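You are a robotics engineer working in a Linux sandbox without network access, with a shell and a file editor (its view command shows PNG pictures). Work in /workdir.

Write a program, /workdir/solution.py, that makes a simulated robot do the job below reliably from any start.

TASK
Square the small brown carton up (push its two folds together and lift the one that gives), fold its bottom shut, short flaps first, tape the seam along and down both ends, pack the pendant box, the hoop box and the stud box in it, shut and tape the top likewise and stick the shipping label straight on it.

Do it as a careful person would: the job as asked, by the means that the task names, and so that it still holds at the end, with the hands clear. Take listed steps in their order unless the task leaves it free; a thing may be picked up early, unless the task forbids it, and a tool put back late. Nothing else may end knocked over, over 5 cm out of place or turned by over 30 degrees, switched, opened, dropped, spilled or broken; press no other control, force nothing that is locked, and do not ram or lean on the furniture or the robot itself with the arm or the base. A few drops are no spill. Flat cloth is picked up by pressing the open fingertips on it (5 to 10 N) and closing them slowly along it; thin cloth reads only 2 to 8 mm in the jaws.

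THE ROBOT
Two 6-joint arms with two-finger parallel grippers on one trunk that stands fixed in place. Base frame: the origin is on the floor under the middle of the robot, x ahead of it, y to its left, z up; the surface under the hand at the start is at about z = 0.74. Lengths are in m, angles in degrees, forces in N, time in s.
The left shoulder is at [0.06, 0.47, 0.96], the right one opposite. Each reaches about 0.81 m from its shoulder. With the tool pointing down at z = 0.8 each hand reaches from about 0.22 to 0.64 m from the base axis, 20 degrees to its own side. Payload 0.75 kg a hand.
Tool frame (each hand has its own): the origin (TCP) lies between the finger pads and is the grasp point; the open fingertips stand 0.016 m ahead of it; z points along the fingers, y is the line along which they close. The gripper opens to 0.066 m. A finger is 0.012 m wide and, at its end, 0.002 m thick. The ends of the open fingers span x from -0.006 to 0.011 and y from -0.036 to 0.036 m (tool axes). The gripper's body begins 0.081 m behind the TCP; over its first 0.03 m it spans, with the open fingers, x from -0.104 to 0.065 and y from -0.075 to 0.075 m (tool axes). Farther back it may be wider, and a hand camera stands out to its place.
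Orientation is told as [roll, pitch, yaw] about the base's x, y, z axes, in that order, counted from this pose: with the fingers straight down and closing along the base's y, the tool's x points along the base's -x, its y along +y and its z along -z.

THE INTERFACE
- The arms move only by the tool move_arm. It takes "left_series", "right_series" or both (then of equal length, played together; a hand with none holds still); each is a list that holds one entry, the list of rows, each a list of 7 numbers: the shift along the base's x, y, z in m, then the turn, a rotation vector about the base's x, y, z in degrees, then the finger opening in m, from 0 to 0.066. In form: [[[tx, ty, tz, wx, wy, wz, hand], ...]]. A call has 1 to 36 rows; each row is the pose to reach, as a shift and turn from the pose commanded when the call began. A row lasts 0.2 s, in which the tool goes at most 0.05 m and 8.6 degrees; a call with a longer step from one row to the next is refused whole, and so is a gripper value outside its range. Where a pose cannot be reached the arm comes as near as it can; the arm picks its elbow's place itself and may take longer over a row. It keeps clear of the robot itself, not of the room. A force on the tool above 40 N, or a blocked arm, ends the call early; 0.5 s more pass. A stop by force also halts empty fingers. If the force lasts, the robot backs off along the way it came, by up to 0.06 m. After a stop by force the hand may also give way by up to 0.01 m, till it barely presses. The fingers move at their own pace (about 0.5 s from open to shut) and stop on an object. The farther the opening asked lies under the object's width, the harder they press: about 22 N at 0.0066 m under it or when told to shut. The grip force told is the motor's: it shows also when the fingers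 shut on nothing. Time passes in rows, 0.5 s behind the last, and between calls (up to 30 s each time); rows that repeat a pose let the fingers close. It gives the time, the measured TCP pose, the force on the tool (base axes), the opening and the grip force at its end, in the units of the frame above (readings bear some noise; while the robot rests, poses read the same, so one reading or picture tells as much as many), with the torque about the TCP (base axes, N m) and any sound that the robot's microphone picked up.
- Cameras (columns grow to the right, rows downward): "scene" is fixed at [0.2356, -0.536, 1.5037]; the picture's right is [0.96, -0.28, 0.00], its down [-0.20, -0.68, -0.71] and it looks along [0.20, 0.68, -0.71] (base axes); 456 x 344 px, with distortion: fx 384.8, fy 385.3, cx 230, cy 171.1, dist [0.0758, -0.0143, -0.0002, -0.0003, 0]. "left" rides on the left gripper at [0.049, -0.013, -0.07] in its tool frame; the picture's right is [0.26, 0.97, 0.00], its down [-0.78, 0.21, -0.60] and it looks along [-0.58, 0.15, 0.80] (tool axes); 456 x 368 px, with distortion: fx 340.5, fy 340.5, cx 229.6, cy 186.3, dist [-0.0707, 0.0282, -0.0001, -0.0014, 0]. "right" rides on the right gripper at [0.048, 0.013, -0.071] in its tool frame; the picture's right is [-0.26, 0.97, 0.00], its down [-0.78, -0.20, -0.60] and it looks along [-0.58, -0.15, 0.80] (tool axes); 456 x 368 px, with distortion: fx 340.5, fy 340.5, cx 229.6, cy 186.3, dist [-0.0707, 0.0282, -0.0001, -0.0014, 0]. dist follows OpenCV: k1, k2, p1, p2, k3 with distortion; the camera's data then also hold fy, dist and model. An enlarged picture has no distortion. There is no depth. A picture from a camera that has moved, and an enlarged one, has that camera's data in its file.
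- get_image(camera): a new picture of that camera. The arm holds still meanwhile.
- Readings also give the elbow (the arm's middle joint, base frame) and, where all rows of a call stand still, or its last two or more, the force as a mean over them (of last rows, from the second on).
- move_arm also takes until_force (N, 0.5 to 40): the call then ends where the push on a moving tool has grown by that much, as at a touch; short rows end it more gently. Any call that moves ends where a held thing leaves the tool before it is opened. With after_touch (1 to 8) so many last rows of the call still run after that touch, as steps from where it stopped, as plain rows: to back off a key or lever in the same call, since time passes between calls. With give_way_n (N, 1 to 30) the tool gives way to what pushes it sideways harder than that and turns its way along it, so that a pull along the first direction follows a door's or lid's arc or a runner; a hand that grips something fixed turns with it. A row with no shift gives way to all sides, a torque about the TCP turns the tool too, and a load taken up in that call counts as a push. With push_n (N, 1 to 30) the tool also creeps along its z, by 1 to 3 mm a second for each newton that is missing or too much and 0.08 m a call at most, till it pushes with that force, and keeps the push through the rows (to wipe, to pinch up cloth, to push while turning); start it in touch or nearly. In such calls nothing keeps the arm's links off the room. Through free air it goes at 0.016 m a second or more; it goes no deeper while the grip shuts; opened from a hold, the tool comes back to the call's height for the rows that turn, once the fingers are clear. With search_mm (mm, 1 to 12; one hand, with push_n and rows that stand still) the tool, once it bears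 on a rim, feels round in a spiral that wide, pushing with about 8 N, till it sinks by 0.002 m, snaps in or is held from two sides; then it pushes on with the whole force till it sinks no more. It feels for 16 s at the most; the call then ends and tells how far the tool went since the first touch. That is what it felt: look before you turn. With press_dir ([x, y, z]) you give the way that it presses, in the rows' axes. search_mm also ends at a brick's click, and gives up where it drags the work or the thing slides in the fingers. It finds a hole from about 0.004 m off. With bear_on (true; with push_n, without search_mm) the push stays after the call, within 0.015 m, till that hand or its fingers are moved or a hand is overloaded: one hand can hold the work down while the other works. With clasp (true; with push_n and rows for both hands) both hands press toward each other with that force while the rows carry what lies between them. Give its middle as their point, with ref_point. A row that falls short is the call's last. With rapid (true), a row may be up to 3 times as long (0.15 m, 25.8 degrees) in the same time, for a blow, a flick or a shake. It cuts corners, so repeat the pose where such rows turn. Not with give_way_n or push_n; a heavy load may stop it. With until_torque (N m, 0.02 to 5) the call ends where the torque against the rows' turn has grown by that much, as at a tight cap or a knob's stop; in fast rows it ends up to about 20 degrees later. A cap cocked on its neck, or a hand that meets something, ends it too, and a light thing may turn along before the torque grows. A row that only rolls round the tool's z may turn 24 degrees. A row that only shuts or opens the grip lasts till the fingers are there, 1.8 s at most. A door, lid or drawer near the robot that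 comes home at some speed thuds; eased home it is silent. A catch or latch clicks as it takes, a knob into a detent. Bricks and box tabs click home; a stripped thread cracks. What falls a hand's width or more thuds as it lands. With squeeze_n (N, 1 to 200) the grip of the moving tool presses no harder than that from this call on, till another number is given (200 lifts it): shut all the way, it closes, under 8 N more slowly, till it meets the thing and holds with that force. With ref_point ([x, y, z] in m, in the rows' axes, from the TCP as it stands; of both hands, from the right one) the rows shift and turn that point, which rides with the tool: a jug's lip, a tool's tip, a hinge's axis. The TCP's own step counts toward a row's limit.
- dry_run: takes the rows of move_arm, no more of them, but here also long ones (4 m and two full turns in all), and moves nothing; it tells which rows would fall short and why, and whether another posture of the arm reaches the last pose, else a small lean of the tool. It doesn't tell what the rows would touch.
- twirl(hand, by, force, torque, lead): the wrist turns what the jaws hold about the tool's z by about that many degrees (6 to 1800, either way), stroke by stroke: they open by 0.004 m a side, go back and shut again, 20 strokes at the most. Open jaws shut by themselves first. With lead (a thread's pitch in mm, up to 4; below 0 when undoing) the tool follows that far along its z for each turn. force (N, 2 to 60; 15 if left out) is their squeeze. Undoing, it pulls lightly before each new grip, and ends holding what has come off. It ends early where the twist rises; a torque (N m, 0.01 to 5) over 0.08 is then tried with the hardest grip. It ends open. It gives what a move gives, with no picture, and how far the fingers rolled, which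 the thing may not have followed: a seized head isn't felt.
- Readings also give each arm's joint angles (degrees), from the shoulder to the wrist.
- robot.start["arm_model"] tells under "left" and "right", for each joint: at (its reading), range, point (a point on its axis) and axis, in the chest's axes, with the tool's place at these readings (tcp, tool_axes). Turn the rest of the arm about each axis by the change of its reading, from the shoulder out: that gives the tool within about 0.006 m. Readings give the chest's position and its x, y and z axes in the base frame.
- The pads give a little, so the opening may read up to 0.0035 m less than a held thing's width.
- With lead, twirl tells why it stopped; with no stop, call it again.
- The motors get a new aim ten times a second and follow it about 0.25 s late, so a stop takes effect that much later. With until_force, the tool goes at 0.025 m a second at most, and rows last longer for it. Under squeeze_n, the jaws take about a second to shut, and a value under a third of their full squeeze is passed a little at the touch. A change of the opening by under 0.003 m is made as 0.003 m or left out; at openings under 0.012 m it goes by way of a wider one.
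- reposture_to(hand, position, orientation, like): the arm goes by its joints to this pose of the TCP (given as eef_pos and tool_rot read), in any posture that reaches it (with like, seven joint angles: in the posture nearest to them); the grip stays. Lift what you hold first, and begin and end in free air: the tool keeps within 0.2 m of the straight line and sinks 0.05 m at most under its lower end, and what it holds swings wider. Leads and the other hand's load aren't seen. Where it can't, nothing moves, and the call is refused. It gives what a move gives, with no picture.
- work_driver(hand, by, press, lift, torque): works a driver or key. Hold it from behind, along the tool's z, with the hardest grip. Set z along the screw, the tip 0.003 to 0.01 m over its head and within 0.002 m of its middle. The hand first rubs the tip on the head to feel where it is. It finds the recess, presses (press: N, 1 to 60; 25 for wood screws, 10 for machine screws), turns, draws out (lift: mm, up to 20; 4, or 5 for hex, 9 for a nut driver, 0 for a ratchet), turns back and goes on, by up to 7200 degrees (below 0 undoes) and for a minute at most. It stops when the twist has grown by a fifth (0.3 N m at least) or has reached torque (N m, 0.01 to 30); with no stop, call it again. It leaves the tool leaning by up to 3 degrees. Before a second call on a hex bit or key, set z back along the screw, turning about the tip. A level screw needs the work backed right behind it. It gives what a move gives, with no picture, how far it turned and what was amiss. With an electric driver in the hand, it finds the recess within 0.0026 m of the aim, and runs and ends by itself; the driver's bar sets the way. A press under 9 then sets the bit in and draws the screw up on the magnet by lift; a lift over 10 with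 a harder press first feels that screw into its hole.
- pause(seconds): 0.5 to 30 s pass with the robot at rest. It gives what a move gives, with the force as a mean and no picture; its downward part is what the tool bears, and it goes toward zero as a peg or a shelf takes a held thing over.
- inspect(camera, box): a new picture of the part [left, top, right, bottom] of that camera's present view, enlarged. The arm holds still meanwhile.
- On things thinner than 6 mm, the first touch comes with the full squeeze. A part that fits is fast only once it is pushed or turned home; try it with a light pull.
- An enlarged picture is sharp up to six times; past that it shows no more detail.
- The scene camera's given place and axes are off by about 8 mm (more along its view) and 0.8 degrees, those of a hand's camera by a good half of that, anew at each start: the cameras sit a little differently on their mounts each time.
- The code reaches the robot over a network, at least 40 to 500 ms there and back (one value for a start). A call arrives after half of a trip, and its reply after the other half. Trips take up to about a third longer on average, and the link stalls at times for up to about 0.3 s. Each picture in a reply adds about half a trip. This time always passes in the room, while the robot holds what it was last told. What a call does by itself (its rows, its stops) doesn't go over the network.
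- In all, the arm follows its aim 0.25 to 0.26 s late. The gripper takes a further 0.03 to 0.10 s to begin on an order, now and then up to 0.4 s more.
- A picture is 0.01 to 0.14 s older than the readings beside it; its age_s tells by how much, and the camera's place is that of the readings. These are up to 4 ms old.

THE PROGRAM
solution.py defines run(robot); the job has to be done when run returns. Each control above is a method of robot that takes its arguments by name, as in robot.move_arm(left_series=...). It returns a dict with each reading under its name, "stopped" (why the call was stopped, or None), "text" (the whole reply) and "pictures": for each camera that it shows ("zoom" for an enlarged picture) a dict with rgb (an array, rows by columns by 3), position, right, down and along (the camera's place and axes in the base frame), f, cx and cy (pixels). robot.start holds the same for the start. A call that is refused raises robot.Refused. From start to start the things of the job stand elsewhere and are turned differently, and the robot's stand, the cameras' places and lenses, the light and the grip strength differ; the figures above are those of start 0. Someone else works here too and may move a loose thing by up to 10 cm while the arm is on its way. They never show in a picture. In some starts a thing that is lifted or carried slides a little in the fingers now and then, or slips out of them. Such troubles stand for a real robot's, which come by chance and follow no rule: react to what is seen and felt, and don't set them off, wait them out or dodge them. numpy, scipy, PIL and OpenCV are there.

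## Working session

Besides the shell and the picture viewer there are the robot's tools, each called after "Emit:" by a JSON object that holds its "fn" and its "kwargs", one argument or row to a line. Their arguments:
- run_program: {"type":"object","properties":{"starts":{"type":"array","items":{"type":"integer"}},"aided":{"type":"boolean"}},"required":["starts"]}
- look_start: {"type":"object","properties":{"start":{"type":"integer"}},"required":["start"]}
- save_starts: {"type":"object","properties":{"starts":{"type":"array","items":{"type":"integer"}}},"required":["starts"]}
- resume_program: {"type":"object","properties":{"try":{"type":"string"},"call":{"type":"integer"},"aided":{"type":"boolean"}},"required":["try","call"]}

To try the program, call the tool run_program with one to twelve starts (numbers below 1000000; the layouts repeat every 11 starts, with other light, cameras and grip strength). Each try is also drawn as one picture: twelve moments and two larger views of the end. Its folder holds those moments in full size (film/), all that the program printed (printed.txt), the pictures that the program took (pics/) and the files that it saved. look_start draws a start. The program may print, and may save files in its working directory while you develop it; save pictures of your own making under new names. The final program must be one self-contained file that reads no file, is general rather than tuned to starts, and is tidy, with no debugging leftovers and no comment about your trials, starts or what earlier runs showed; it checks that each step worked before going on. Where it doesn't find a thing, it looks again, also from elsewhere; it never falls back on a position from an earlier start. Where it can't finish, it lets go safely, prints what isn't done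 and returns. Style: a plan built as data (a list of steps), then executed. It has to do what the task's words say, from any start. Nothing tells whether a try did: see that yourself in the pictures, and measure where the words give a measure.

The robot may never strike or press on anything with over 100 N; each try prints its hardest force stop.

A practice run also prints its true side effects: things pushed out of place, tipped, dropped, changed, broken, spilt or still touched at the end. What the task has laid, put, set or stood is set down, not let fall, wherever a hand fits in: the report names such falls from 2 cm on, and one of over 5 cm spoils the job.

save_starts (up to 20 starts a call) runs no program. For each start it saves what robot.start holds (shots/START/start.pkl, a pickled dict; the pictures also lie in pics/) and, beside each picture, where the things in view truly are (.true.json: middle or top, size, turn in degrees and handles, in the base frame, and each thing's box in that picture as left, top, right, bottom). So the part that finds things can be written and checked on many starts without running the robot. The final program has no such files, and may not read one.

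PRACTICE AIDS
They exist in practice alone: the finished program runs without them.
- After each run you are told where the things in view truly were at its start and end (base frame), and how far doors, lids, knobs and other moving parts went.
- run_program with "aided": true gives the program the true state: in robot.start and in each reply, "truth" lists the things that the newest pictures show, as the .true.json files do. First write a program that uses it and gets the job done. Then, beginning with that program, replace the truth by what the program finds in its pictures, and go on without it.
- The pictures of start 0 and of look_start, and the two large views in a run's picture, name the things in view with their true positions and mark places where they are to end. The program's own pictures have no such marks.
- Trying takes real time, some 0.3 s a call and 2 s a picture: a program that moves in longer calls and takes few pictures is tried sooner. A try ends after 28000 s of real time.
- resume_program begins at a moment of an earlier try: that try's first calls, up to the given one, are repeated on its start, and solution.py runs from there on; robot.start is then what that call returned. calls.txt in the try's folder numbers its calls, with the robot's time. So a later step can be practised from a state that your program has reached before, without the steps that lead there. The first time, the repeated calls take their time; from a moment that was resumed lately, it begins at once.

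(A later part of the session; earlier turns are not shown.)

Emit:
{"fn": "resume_program", "kwargs": {
  "try": "061_start7",
  "call": 365,
  "aided": true
}}

```text
start 7: the program ran to its end; ended at 549 s after 93 calls; force stops 0; side effects: none; picture: runs/065_start7/film.png
truly, at the start (base frame, m): pendant box middle [0.26, -0.044, 0.757], turned 0.0 degrees; small brown carton inside top [0.33, 0.275, 0.818], turned -90.0 degrees; hoop box middle [0.549, 0.082, 0.757], turned -180.0 degrees; stud box middle [0.413, -0.146, 0.757], turned 34.0 degrees; shipping label middle [0.563, -0.05, 0.815], turned -90.0 degrees; small brown carton right wall middle [0.37, 0.1, 0.744], turned to 2.0 degrees (shut 90.0, open 0.0); small brown carton left wall middle [0.37, 0.3, 0.748], turned to 2.0 degrees (shut 90.0, open 0.0); small brown carton back wall middle [0.37, 0.125, 0.751], turned to 178.0 degrees (shut 90.0, open 0.0); small brown carton right bottom flap middle [0.29, 0.1, 0.744], turned to -0.0 degrees (shut 90.0, open 0.0); small brown carton left top flap middle [0.45, 0.3, 0.748], turned to 0.0 degrees (shut 90.0, open 0.0); small brown carton front top flap middle [0.454, 0.275, 0.742], turned to 0.0 degrees (shut 90.0, open 0.0); small brown carton back bottom flap middle [0.286, 0.125, 0.751], turned to 0.0 degrees (shut 90.0, open 0.0); small brown carton right top flap middle [0.45, 0.1, 0.744], turned to -0.0 degrees (shut 90.0, open 0.0); small brown carton left bottom flap middle [0.29, 0.3, 0.748], turned to 0.0 degrees (shut 90.0, open 0.0); small brown carton back top flap middle [0.454, 0.125, 0.751], turned to 0.0 degrees (shut 90.0, open 0.0); small brown carton front bottom flap middle [0.286, 0.275, 0.742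], turned to 0.0 degrees (shut 90.0, open 0.0)
truly, at the end (base frame, m): small brown carton middle [0.428, -0.037, 0.787], turned -95.0 degrees; pendant box middle [0.367, -0.039, 0.763], turned 2.0 degrees; small brown carton inside top [0.351, -0.03, 0.748], turned -95.0 degrees; hoop box middle [0.552, 0.082, 0.757], turned 179.0 degrees; stud box middle [0.362, -0.102, 0.764], turned -4.0 degrees; shipping label middle [0.563, -0.05, 0.815], turned -90.0 degrees; small brown carton right top flap middle [0.342, -0.135, 0.867], turned to -0.0 degrees (shut 90.0, open 0.0); small brown carton right wall middle [0.342, -0.135, 0.788], turned to 87.4 degrees (shut 90.0, open 0.0); small brown carton back top flap middle [0.275, -0.03, 0.872], turned to 0.9 degrees (shut 90.0, open 0.0); red tape gun middle [0.409, 0.497, 0.769], turned 9.0 degrees; black fan pendant middle [0.505, -0.315, 0.77], turned -90.0 degrees; small brown carton right bottom flap middle [0.344, -0.097, 0.746], turned to 89.7 degrees (shut 90.0, open 0.0); small brown carton front top flap middle [0.429, -0.037, 0.871], turned to -0.9 degrees (shut 90.0, open 0.0); gold fan pendant middle [0.541, -0.315, 0.77], turned -90.0 degrees; small brown carton back wall middle [0.274, -0.03, 0.788], turned to 92.6 degrees (shut 90.0, open 0.0); small brown carton back bottom flap middle [0.312, -0.033, 0.742], turned to 89.9 degrees (shut 90.0, open 0.0)
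truly, parts that move: small brown carton right wall turns from 90 (shut) to 0 (open) degrees: 2 at the start, 2 to 87.4 on the way, 87.4 at the end; small brown carton left wall turns from 90 (shut) to 0 (open) degrees: 2 at the start, 2 to 87.4 on the way, 87.4 at the end; small brown carton back wall turns from 90 (shut) to 0 (open) degrees: 178 at the start, 92.6 to 178 on the way, 92.6 at the end; small brown carton right bottom flap turns from 90 (shut) to 0 (open) degrees: -0 at the start, -0 to 89.7 on the way, 89.7 at the end; small brown carton left top flap turns from 90 (shut) to 0 (open) degrees: 0 at the start, -5.8 to 0 on the way, -1.3 at the end; small brown carton front top flap turns from 90 (shut) to 0 (open) degrees: 0 at the start, -0.9 to 0 on the way, -0.9 at the end; small brown carton back bottom flap turns from 90 (shut) to 0 (open) degrees: 0 at the start, 0 to 89.9 on the way, 89.9 at the end; small brown carton right top flap turns from 90 (shut) to 0 (open) degrees: -0 at the start, -0 to -0 on the way, -0 at the end
.00 nz 0.00 phi 87 bB:90 fB:90 rB:90
r [ 0.303 -0.389  0.774] lag [-1  1  0] F [6 1 0] w 0.0530
  t461 c [ 0.359 -0.02   0.787] yaw -93 uz 0.00 vz 1.00 nz 0.00 phi 87 bB:90 rB:90
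r [ 0.387 -0.034  0.881] lag [0 1 1] F [1 1 2] w 0.0530 [ 60.234  36.022  73.942 -22.401  61.802  72.971]
0.8 r [ 0.386 -0.035  0.801] lag [0 0 1] F [1 3 3] w 0.0530
  t473 c [ 0.359 -0.02   0.788] yaw -94 uz 0.00 vz 1.00 nz 0.00 phi 87 bB:90 fB:90 rB:90
0.79 r [ 0.386 -0.034  0.791] lag [-1  0  1] F [1 2 3] w 0.0530
  t474 c [ 0.359 -0.02   0.788] yaw -94 uz 0.00 vz 1.00 nz 0.00 phi 87 bB:90 fB:90 rB:90
0.785 r [ 0.386 -0.034  0.785] lag [-1  1  0] F [2 3 3] w 0.0530
  t475 c [ 0.359 -0.02   0.788] yaw -94 uz -0.00 vz 1.00 nz 0.00 phi 87 bB:90 fB:90 lB:90 rB:90
    [('pendant box', [0.551, -0.044, 0.757], 3, 0), ('stud box', [0.013, 0.019, 0.767], -3, 0)]
    [('pendant box', [0.551, -0.044, 0.757], 3, 0), ('stud box', [0.011, 0.019, 0.763], -3, 5)]
r [0.387 0.008 0.795] lag [-2  6 10] F [ -6 -11   9] w 0.0070
r [ 0.383 -0.022  0.797] lag [-3 10 12] F [ 4 12  2] w 0.0655
  t490 c [ 0.356 -0.046  0.788] yaw -97 uz -0.00 vz 1.00 nz 0.00 phi 87 fB:90 lB:90 rB:90
    [('pendant box', [0.526, -0.014, 0.757], 3, 0), ('stud box', [0.033, 0.019, 0.764], -4, 0)]
r [ 0.301 -0.388  0.773] lag [2 1 0] F [ 1 -2  7] w 0.0545
  t515 c [ 0.356 -0.046  0.788] yaw -97 uz -0.00 vz 1.00 nz 0.00 phi 87 bB:90 rB:90
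r [ 0.385 -0.035  0.88 ] lag [0 1 0] F [1 2 2] w 0.0542 [ 60.438  36.487  73.105 -22.71   63.376  76.148]
0.8 r [ 0.385 -0.032  0.813] lag [ 0  4 13] F [-5 -5 16] w 0.0542
  t527 c [ 0.355 -0.047  0.787] yaw -96 uz 0.00 vz 1.00 nz 0.00 phi 87 bB:90 fB:90 rB:90
0.79 r [ 0.386 -0.025  0.813] lag [ 1 11 23] F [-5 -4 20] w 0.0545
  t529 c [ 0.355 -0.047  0.787] yaw -96 uz 0.00 vz 1.00 nz 0.00 phi 87 bB:90 fB:90 rB:90
0.785 r [ 0.386 -0.02   0.812] lag [ 1 16 27] F [-3 -2 20] w 0.0542
  t530 c [ 0.355 -0.047  0.787] yaw -96 uz 0.00 vz 1.00 nz 0.00 phi 87 bB:90 fB:90 rB:90
    [('pendant box', [-0.03, 0.017, 0.794], -5, 2), ('stud box', [0.023, 0.018, 0.772], -2, 30)]
    [('pendant box', [-0.024, 0.016, 0.778], -4, 40), ('stud box', [0.035, 0.019, 0.764], -3, 0)]
r [ 0.385 -0.07   0.8  ] lag [ 4  3 15] F [4 7 6] w 0.0070
r [ 0.39 -0.04  0.8 ] lag [ 5 -2 15] F [ -8 -13  15] w 0.0660
  t544 c [ 0.358 -0.043  0.788] yaw -97 uz -0.00 vz 1.00 nz 0.00 phi 87 fB:90 lB:90 rB:90
    [('pendant box', [0.004, 0.016, 0.763], 1, 4), ('stud box', [0.067, 0.017, 0.764], -5, 0)]
== mark packed call 458 t 549.2
```

```bash
cd /workdir; ls; ls dev src runs | head -150
```

```text
dev
pics
runs
shots
solution.py
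src
start0
dev:
__pycache__
aid.py
b_old.py
ba.py
core.py
fake.py
fitarm.py
fitk.py
kin.py
last.sh
lib.py
mont.py
off.py
rect.py
show.sh
st.py
stages.py
t1.py
util.py
x.py
x0.py
x049.py
x055.py
x057.py

runs:
002_start4
003_start4
004_start4
005_start5
006_start5
007_start5
008_start5
009_start5
010_start7
011_start7
012_start7
013_start7
014_start7
015_start7
016_start7
017_start7
018_start7
019_start12
019_start16
020_start7
021_start7
022_start7
023_start7
024_start7
025_start7
026_start7
027_start7
028_start7
029_start7
030_start7
031_start7
032_start7
033_start7
034_start7
035_start7
036_start7
037_start7
038_start7
039_start7
040_start7
041_start7
042_start7
043_start7
044_start7
045_start7
046_start7
047_start7
048_start7
049_start7
050_start7
051_start7
052_start7
053_start7
054_start7
055_start7
056_start7
057_start7
058_start7
059_start7
060_start7
061_start7
062_start7
063_start7
064_start7
065_start7

src:
a_motion.py
```

```bash
cd /workdir; cat src/a_motion.py
```

```text
import itertools
import re

import cv2
import numpy as np
from scipy.optimize import least_squares
from scipy.sparse import coo_matrix
from scipy.sparse.csgraph import connected_components
from scipy.spatial.transform import Rotation

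# ---------------------------------------------------------------- geometry

TABLE = 0.74
X, Y, UP = np.eye(3)
DOWN = np.diag([-1.0, 1.0, -1.0])   # the tool's axes with the fingers straight down
OPEN = 0.066                        # widest opening of the fingers
TIP = 0.016                         # the fingertips stand this far ahead of the TCP


class Failed(Exception):
    """A step did not work out."""


def turn(vector):
    return Rotation.from_rotvec(np.radians(vector)).as_matrix()


def turn_of(matrix):
    return np.degrees(Rotation.from_matrix(matrix).as_rotvec())


def spin(angle):
    c, s = cos(angle), sin(angle)
    return np.array([[c, -s, 0], [s, c, 0], [0, 0, 1]])


def pitch(angle):
    c, s = cos(angle), sin(angle)
    return np.array([[c, 0, s], [0, 1, 0], [-s, 0, c]])


def cos(angle):
    return np.cos(np.radians(angle))


def sin(angle):
    return np.sin(np.radians(angle))


def atan(y, x):
    return np.degrees(np.arctan2(y, x))


def wrap(angle, period=360):
    return (angle + period / 2) % period - period / 2


def norm(vector):
    return np.linalg.norm(vector, axis=-1)


def unit(vector):
    return np.asarray(vector, float) / norm(vector)[..., None]


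def heading(vector):
    return atan(vector[1], vector[0])


def toward(angle):
    return np.array([cos(angle), sin(angle), 0])


def at_height(point, z):
    return np.array([point[0], point[1], z])


def arc(angle, along, radius):
    """The point at that angle above a level direction."""
    return radius * (cos(angle) * along + sin(angle) * UP)


def frame(z, x):
    z = unit(z)
    x = unit(x - z * (x @ z))
    return np.column_stack([x, np.cross(z, x), z])


def tilt(course, lean, roll=0):
    """The tool leaning from straight down to point along a course; roll 0 has the camera below."""
    return spin(course) @ pitch(-lean) @ DOWN @ spin(roll)


def by_tip(tip, axes, opening=None):
    """The pose that puts the fingertips at a place."""
    return tip - TIP * axes[:, 2], axes, opening


# ---------------------------------------------------------------- arms

JOINTS = [0, 1, 3, 4, 5, 6]                         # the readings that belong to real joints
UPPER_ARM, FOREARM, WRIST = (0.0596, 0.3), 0.3, 0.1997
LAG = np.array([.25, .68, .55, .22, .18, .35])      # degrees that friction holds each joint back
GRIPPER = np.array([(0, -.036, .016), (0, .036, .016), (0, 0, .016), (-.104, 0, -.085), (-.104, 0, -.125),
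                    (.065, 0, -.065), (.065, 0, -.1), (-.02, -.075, -.085), (-.02, .075, -.085),
                    (.02, -.075, -.085), (.02, .075, -.085), (.04, 0, -.2), (-.04, 0, -.2),
                    (0, .04, -.2), (0, -.04, -.2)])


class Hand:
    """One arm. p, R, w and q are what is wanted of it, pos and rot where it truly is."""

    def __init__(self, bot, side):
        self.bot, self.side = bot, side
        self.sign = 1 if side == 'left' else -1
        model = bot.last['arm_model'][side]
        self.shoulder = np.add(model['point'][1], bot.last['chest position'])
        self.limits = np.array(model['range'])[JOINTS] + [2, -2]
        self.offset = np.zeros(6)       # true joint angles less their readings
        self.sag = np.zeros(6)          # readings less the command, at rest
        self.way = np.zeros(6)          # the sense in which each joint last turned
        self.load = np.zeros((0, 3))    # outline of what the hand holds, in the tool's axes
        self.w = float(np.clip(self.width, 0, OPEN))
        self.halt()

    def reading(self, name):
        return np.array(self.bot.last[f'{self.side}_{name}'])

    @property
    def width(self):
        return self.reading('gripper_width')

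    @property
    def force(self):
        return self.reading('ft_force')

    @property
    def q_read(self):
        return self.reading('joint angles')[JOINTS]

    @property
    def pose_read(self):
        return self.reading('eef_pos'), Rotation.from_euler('xyz', self.reading('tool_rot'), True).as_matrix() @ DOWN

    @property
    def pos(self):
        return self.pose_read[0] + self.fk(self.q_read + self.offset)[0] - self.fk(self.q_read)[0]

    @property
    def rot(self):
        return self.fk(self.q_read + self.offset)[1]

    @property
    def lag(self):
        return self.pos - self.p

    def chain(self, q):
        base = spin(-self.sign * q[0])
        elbow = self.shoulder + base @ pitch(q[1]) @ [UPPER_ARM[0], 0, UPPER_ARM[1]]
        fore = base @ pitch(q[1] + q[2])
        return elbow, elbow + FOREARM * fore[:, 2], fore @ spin(-self.sign * q[3]) @ pitch(q[4]) @ spin(-self.sign * q[5])

    def fk(self, q):
        _, wrist, axes = self.chain(q)
        return wrist + WRIST * axes[:, 2], axes

    def postures(self, p, axes):
        """The joint angles that reach a pose."""
        d = p - WRIST * axes[:, 2] - self.shoulder
        upper, kink = np.hypot(*UPPER_ARM), atan(*UPPER_ARM)
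        c = (d @ d - upper ** 2 - FOREARM ** 2) / (2 * upper * FOREARM)
        if not -0.88 < c < 0.995:
            return []
        bend = np.degrees(np.arccos(c))
        lift = atan(np.hypot(d[0], d[1]), d[2]) - atan(FOREARM * sin(bend), upper + FOREARM * c) - kink
        m = (spin(heading(d)) @ pitch(lift + bend + kink)).T @ axes
        a, b, g = atan(m[1, 2], m[0, 2]), atan(np.hypot(m[0, 2], m[1, 2]), m[2, 2]), atan(m[2, 1], -m[2, 0])
        both = [np.array([-self.sign * heading(d), lift, bend + kink,
                          wrap(k - self.sign * a), s * b, wrap(k - self.sign * g)]) for k, s in ((0, 1), (180, -1))]
        return [q for q in both if np.all((q > self.limits[:, 0]) & (q < self.limits[:, 1]))]

    def follow(self, q, poses):
        """The joint angles along a path, as far as the arm gets without a change of posture."""
        path = []
        for pose in poses:
            near = [s for s in self.postures(pose[0], pose[1]) if abs(s - q).max() < 50]
            if not near:
                break
            q = near[0]
            path.append(q)
        return path

    def outline(self, q):
        elbow, wrist, axes = self.chain(q)
        tool = wrist + (np.vstack([GRIPPER, self.load]) + [0, 0, WRIST]) @ axes.T
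        return np.vstack([tool, np.linspace(elbow, wrist, 5)[:-1] - 0.03 * UP])

    def halt(self):
        """Takes the place where the arm stands for its command."""
        self.command, self.way = self.pose_read, np.zeros(6)
        self.p, self.R, self.q = self.pos, self.rot, self.q_read + self.offset

    def aim(self, q, way):
        return q - self.offset + LAG * way - self.sag

    def trim(self):
        """At rest in free air, what is left between the wanted and the reached angles is sag."""
        if abs(self.q[4]) > 8:
            self.sag = np.clip(self.sag + self.q_read + self.offset - self.q, -4, 4)


def densify(start, poses, step, swing):
    """Fills in rows between poses for one or both hands; None keeps the value before."""
    now, rows = list(start), []
    for k in range(max(map(len, poses))):
        goals = [[a if b is None else b for a, b in itertools.zip_longest(c, track[min(k, len(track) - 1)])]
                 for c, track in zip(now, poses)]
        turns = [turn_of(g[1] @ c[1].T) for c, g in zip(now, goals)]
        n = max(max(norm(g[0] - c[0]) / step, norm(t) / swing) for c, g, t in zip(now, goals, turns))
        n = max(1, int(np.ceil(n - 1e-6)))
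        for f in np.arange(1, n + 1) / n:
            rows.append([(c[0] + (g[0] - c[0]) * f, turn(t * f) @ c[1], c[2] + (g[2] - c[2]) * f)
                         for c, g, t in zip(now, goals, turns)])
        now = goals
    return list(zip(*rows))


class Block:
    """An upright box that the arms keep clear of."""

    def __init__(self, centre, size, top, yaw=0):
        self.centre, self.half, self.top, self.axes = at_height(centre, 0), np.array(size) / 2, top, spin(yaw)

    def distance(self, points):
        beside = abs((points - self.centre) @ self.axes)[:, :2] - self.half
        return np.c_[beside, points[:, 2] - self.top].max(1).min()


class Bot:
    """Moves the two arms in true coordinates."""

    def __init__(self, robot):
        self.robot, self.last = robot, robot.start
        self.left, self.right = self.hands = Hand(self, 'left'), Hand(self, 'right')
        self.blocks = {'table': Block((1, 0), (1.7, 3), TABLE), 'stand': Block((0, 0), (0.356, 1.3), 0.833)}

    def call(self, name, **arguments):
        reply = getattr(self.robot, name)(**arguments)
        if 'left_eef_pos' in reply:
            self.last = reply
        return reply

    def play(self, tracks, step=0.035, swing=6.5, free=False, **options):
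        """Takes one or both hands through poses (place, axes, opening). Tells whether they got through."""
        hands = list(tracks)
        dense = densify([(h.p, h.R, h.w) for h in hands], [tracks[h] for h in hands], step, swing)
        rows = {h: self.rows(h, poses) for h, poses in zip(hands, dense)}
        for first in range(0, len(dense[0]), 36):
            part = {h: rows[h][first:first + 36] for h in hands}
            series = {f'{h.side}_series': [[[*map(float, p - h.command[0]), *map(float, turn_of(R @ h.command[1].T)),
                                             float(np.clip(pose[2], 0, OPEN))] for (p, R), pose, *_ in part[h]]]
                      for h in hands}
            reply = self.call('move_arm', **series, **options)
            for h in hands:
                h.command, (h.p, h.R, h.w), h.q, h.way = part[h][-1]
            if reply['stopped'] or any('out of reach' in key for key in reply):
                row = re.search(r'row (\d+)', reply['stopped'] or '')
                for h in hands:
                    h.w = part[h][min(int(row[1]), len(part[h])) - 1 if row else -1][1][2]
                    h.halt()
                return False
        if free:
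            for h in hands:
                h.trim()
        return True

    @staticmethod
    def rows(hand, poses):
        path = hand.follow(hand.q, poses)
        if len(path) < len(poses):
            raise Failed(f'the {hand.side} hand cannot reach {np.round(poses[len(path)][0], 3)}')
        rows, last, way, (p, axes) = [], hand.q, hand.way, hand.command
        for pose, q in zip(poses, path):
            way, last = np.clip(way + (q - last) / 0.06, -1, 1), q
            goal = hand.fk(hand.aim(q, way))
            shift, swing = goal[0] - p, turn_of(goal[1] @ axes.T)
            p = p + shift * min(1, 0.049 / (norm(shift) + 1e-9))
            axes = turn(swing * min(1, 8.4 / (norm(swing) + 1e-9))) @ axes
            rows.append(((p, axes), pose, q, way))
        return rows

    def go(self, hand, *poses, **options):
        return self.play({hand: poses}, **options)

    def fly(self, hand, *poses, **options):
        return self.play({hand: poses}, free=True, **options)

    def shift(self, hand, vector, **options):
        return self.go(hand, (hand.p + vector,), **options)

    def grip(self, hand, opening, **options):
        return self.go(hand, (None, None, opening), **options)

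    def clearance(self, hand, q, ignore=()):
        points = hand.outline(q)
        return min(block.distance(points) for name, block in self.blocks.items() if name not in ignore)

    def apart(self, hand, q):
        """The distance from the other arm."""
        other = self.hands[hand is self.left]
        return norm(hand.outline(q)[:, None] - other.outline(other.q)).min()

    def posture_for(self, hand, poses, ignore=(), margin=0.008):
        """Joint angles at the first pose from which the arm can go through all poses, or None."""
        dense = densify([(poses[0][0], poses[0][1], 0)], [poses], 0.03, 8)[0]
        best = None, -np.inf
        for q in hand.postures(*poses[0][:2]):
            path = np.array(hand.follow(q, dense))
            if len(path) == len(dense) and min(self.clearance(hand, s, ignore) for s in path) > margin:
                room = min((path - hand.limits[:, 0]).min(0)[3:].min(), (hand.limits[:, 1] - path).min(0)[3:].min())
                score = min(room, 20) + min(abs(path[:, 4]).min(), 15) - abs(q - hand.q).sum() / 40
                if room > 5 and score > best[1]:
                    best = q, score
        return best[0]

    def travel(self, hand, poses, ignore=(), margin=0.008):
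        """Brings the hand through free air to the first of the poses, in a posture that suits them all."""
        goal = self.posture_for(hand, poses, ignore, margin)
        if goal is None:
            raise Failed(f'the {hand.side} hand has no posture for {np.round(poses[0][0], 3)}')
        if len(poses[0]) > 2 and poses[0][2] is not None and abs(poses[0][2] - hand.w) > 0.002:
            self.grip(hand, poses[0][2])
        self.move_joints(hand, goal)

    def move_joints(self, hand, goal):
        """Goes by the joints, over a raised or drawn-back arch where the direct way is not free."""
        along = np.linspace(0, 1, 25)[:, None]
        arch = np.minimum(1, 4 * np.minimum(along, 1 - along))

        def room(q):
            return min(self.clearance(hand, q), self.apart(hand, q) - 0.06)

        wanted = np.minimum(np.linspace(room(hand.q), room(goal), 25) - 0.005, 0.03)
        best = None, -np.inf
        for rise, aside in sorted(itertools.product((0, 10, 20, 35, 50), (0, 15, 35, -15)), key=lambda a: a[0] + abs(a[1])):
            path = hand.q + (goal - hand.q) * along - arch * [aside, rise, 0, 0, 0, 0]
            score = min(room(q) - w for q, w in zip(path, wanted))
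            if score > best[1]:
                best = (path if rise or aside else path[[0, -1]]), score
            if score >= 0:
                break
        corners = best[0][[0, 6, 18, 24]] if len(best[0]) > 2 else best[0]
        for a, b in zip(corners, corners[1:]):
            for q in np.linspace(a, b, int(abs(b - a).max() / 70) + 2)[1:]:
                self.hop(hand, q)
        hand.trim()

    def hop(self, hand, q):
        way = np.clip(hand.way + (q - hand.q) / 0.06, -1, 1)
        aim = np.clip(hand.aim(q, way), *hand.limits.T)
        p, axes = hand.fk(aim)
        try:
            self.call('reposture_to', hand=hand.side, position=p.tolist(), like=np.insert(aim, 2, 0).tolist(),
                      orientation=Rotation.from_matrix(axes @ DOWN).as_euler('xyz', True).tolist())
        except self.robot.Refused as refusal:
            if abs(q - hand.q).max() < 12:
                raise Failed(f'the {hand.side} arm cannot move on: {refusal}')
            self.hop(hand, (hand.q + q) / 2)
            return self.hop(hand, q)
        hand.command, hand.q, hand.way = (p, axes), q, way
        hand.p, hand.R = hand.fk(q)

    def touch(self, hand, direction, distance):
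        """Steps along a direction till something stands in the way."""
        push = -hand.force @ direction
        for _ in range(int(distance / 0.003)):
            before = hand.pos
            self.shift(hand, 0.003 * direction)
            push, earlier = -hand.force @ direction, push
            if (hand.pos - before) @ direction < 0.0006 and push > earlier + 3:
                return True
        return False
```

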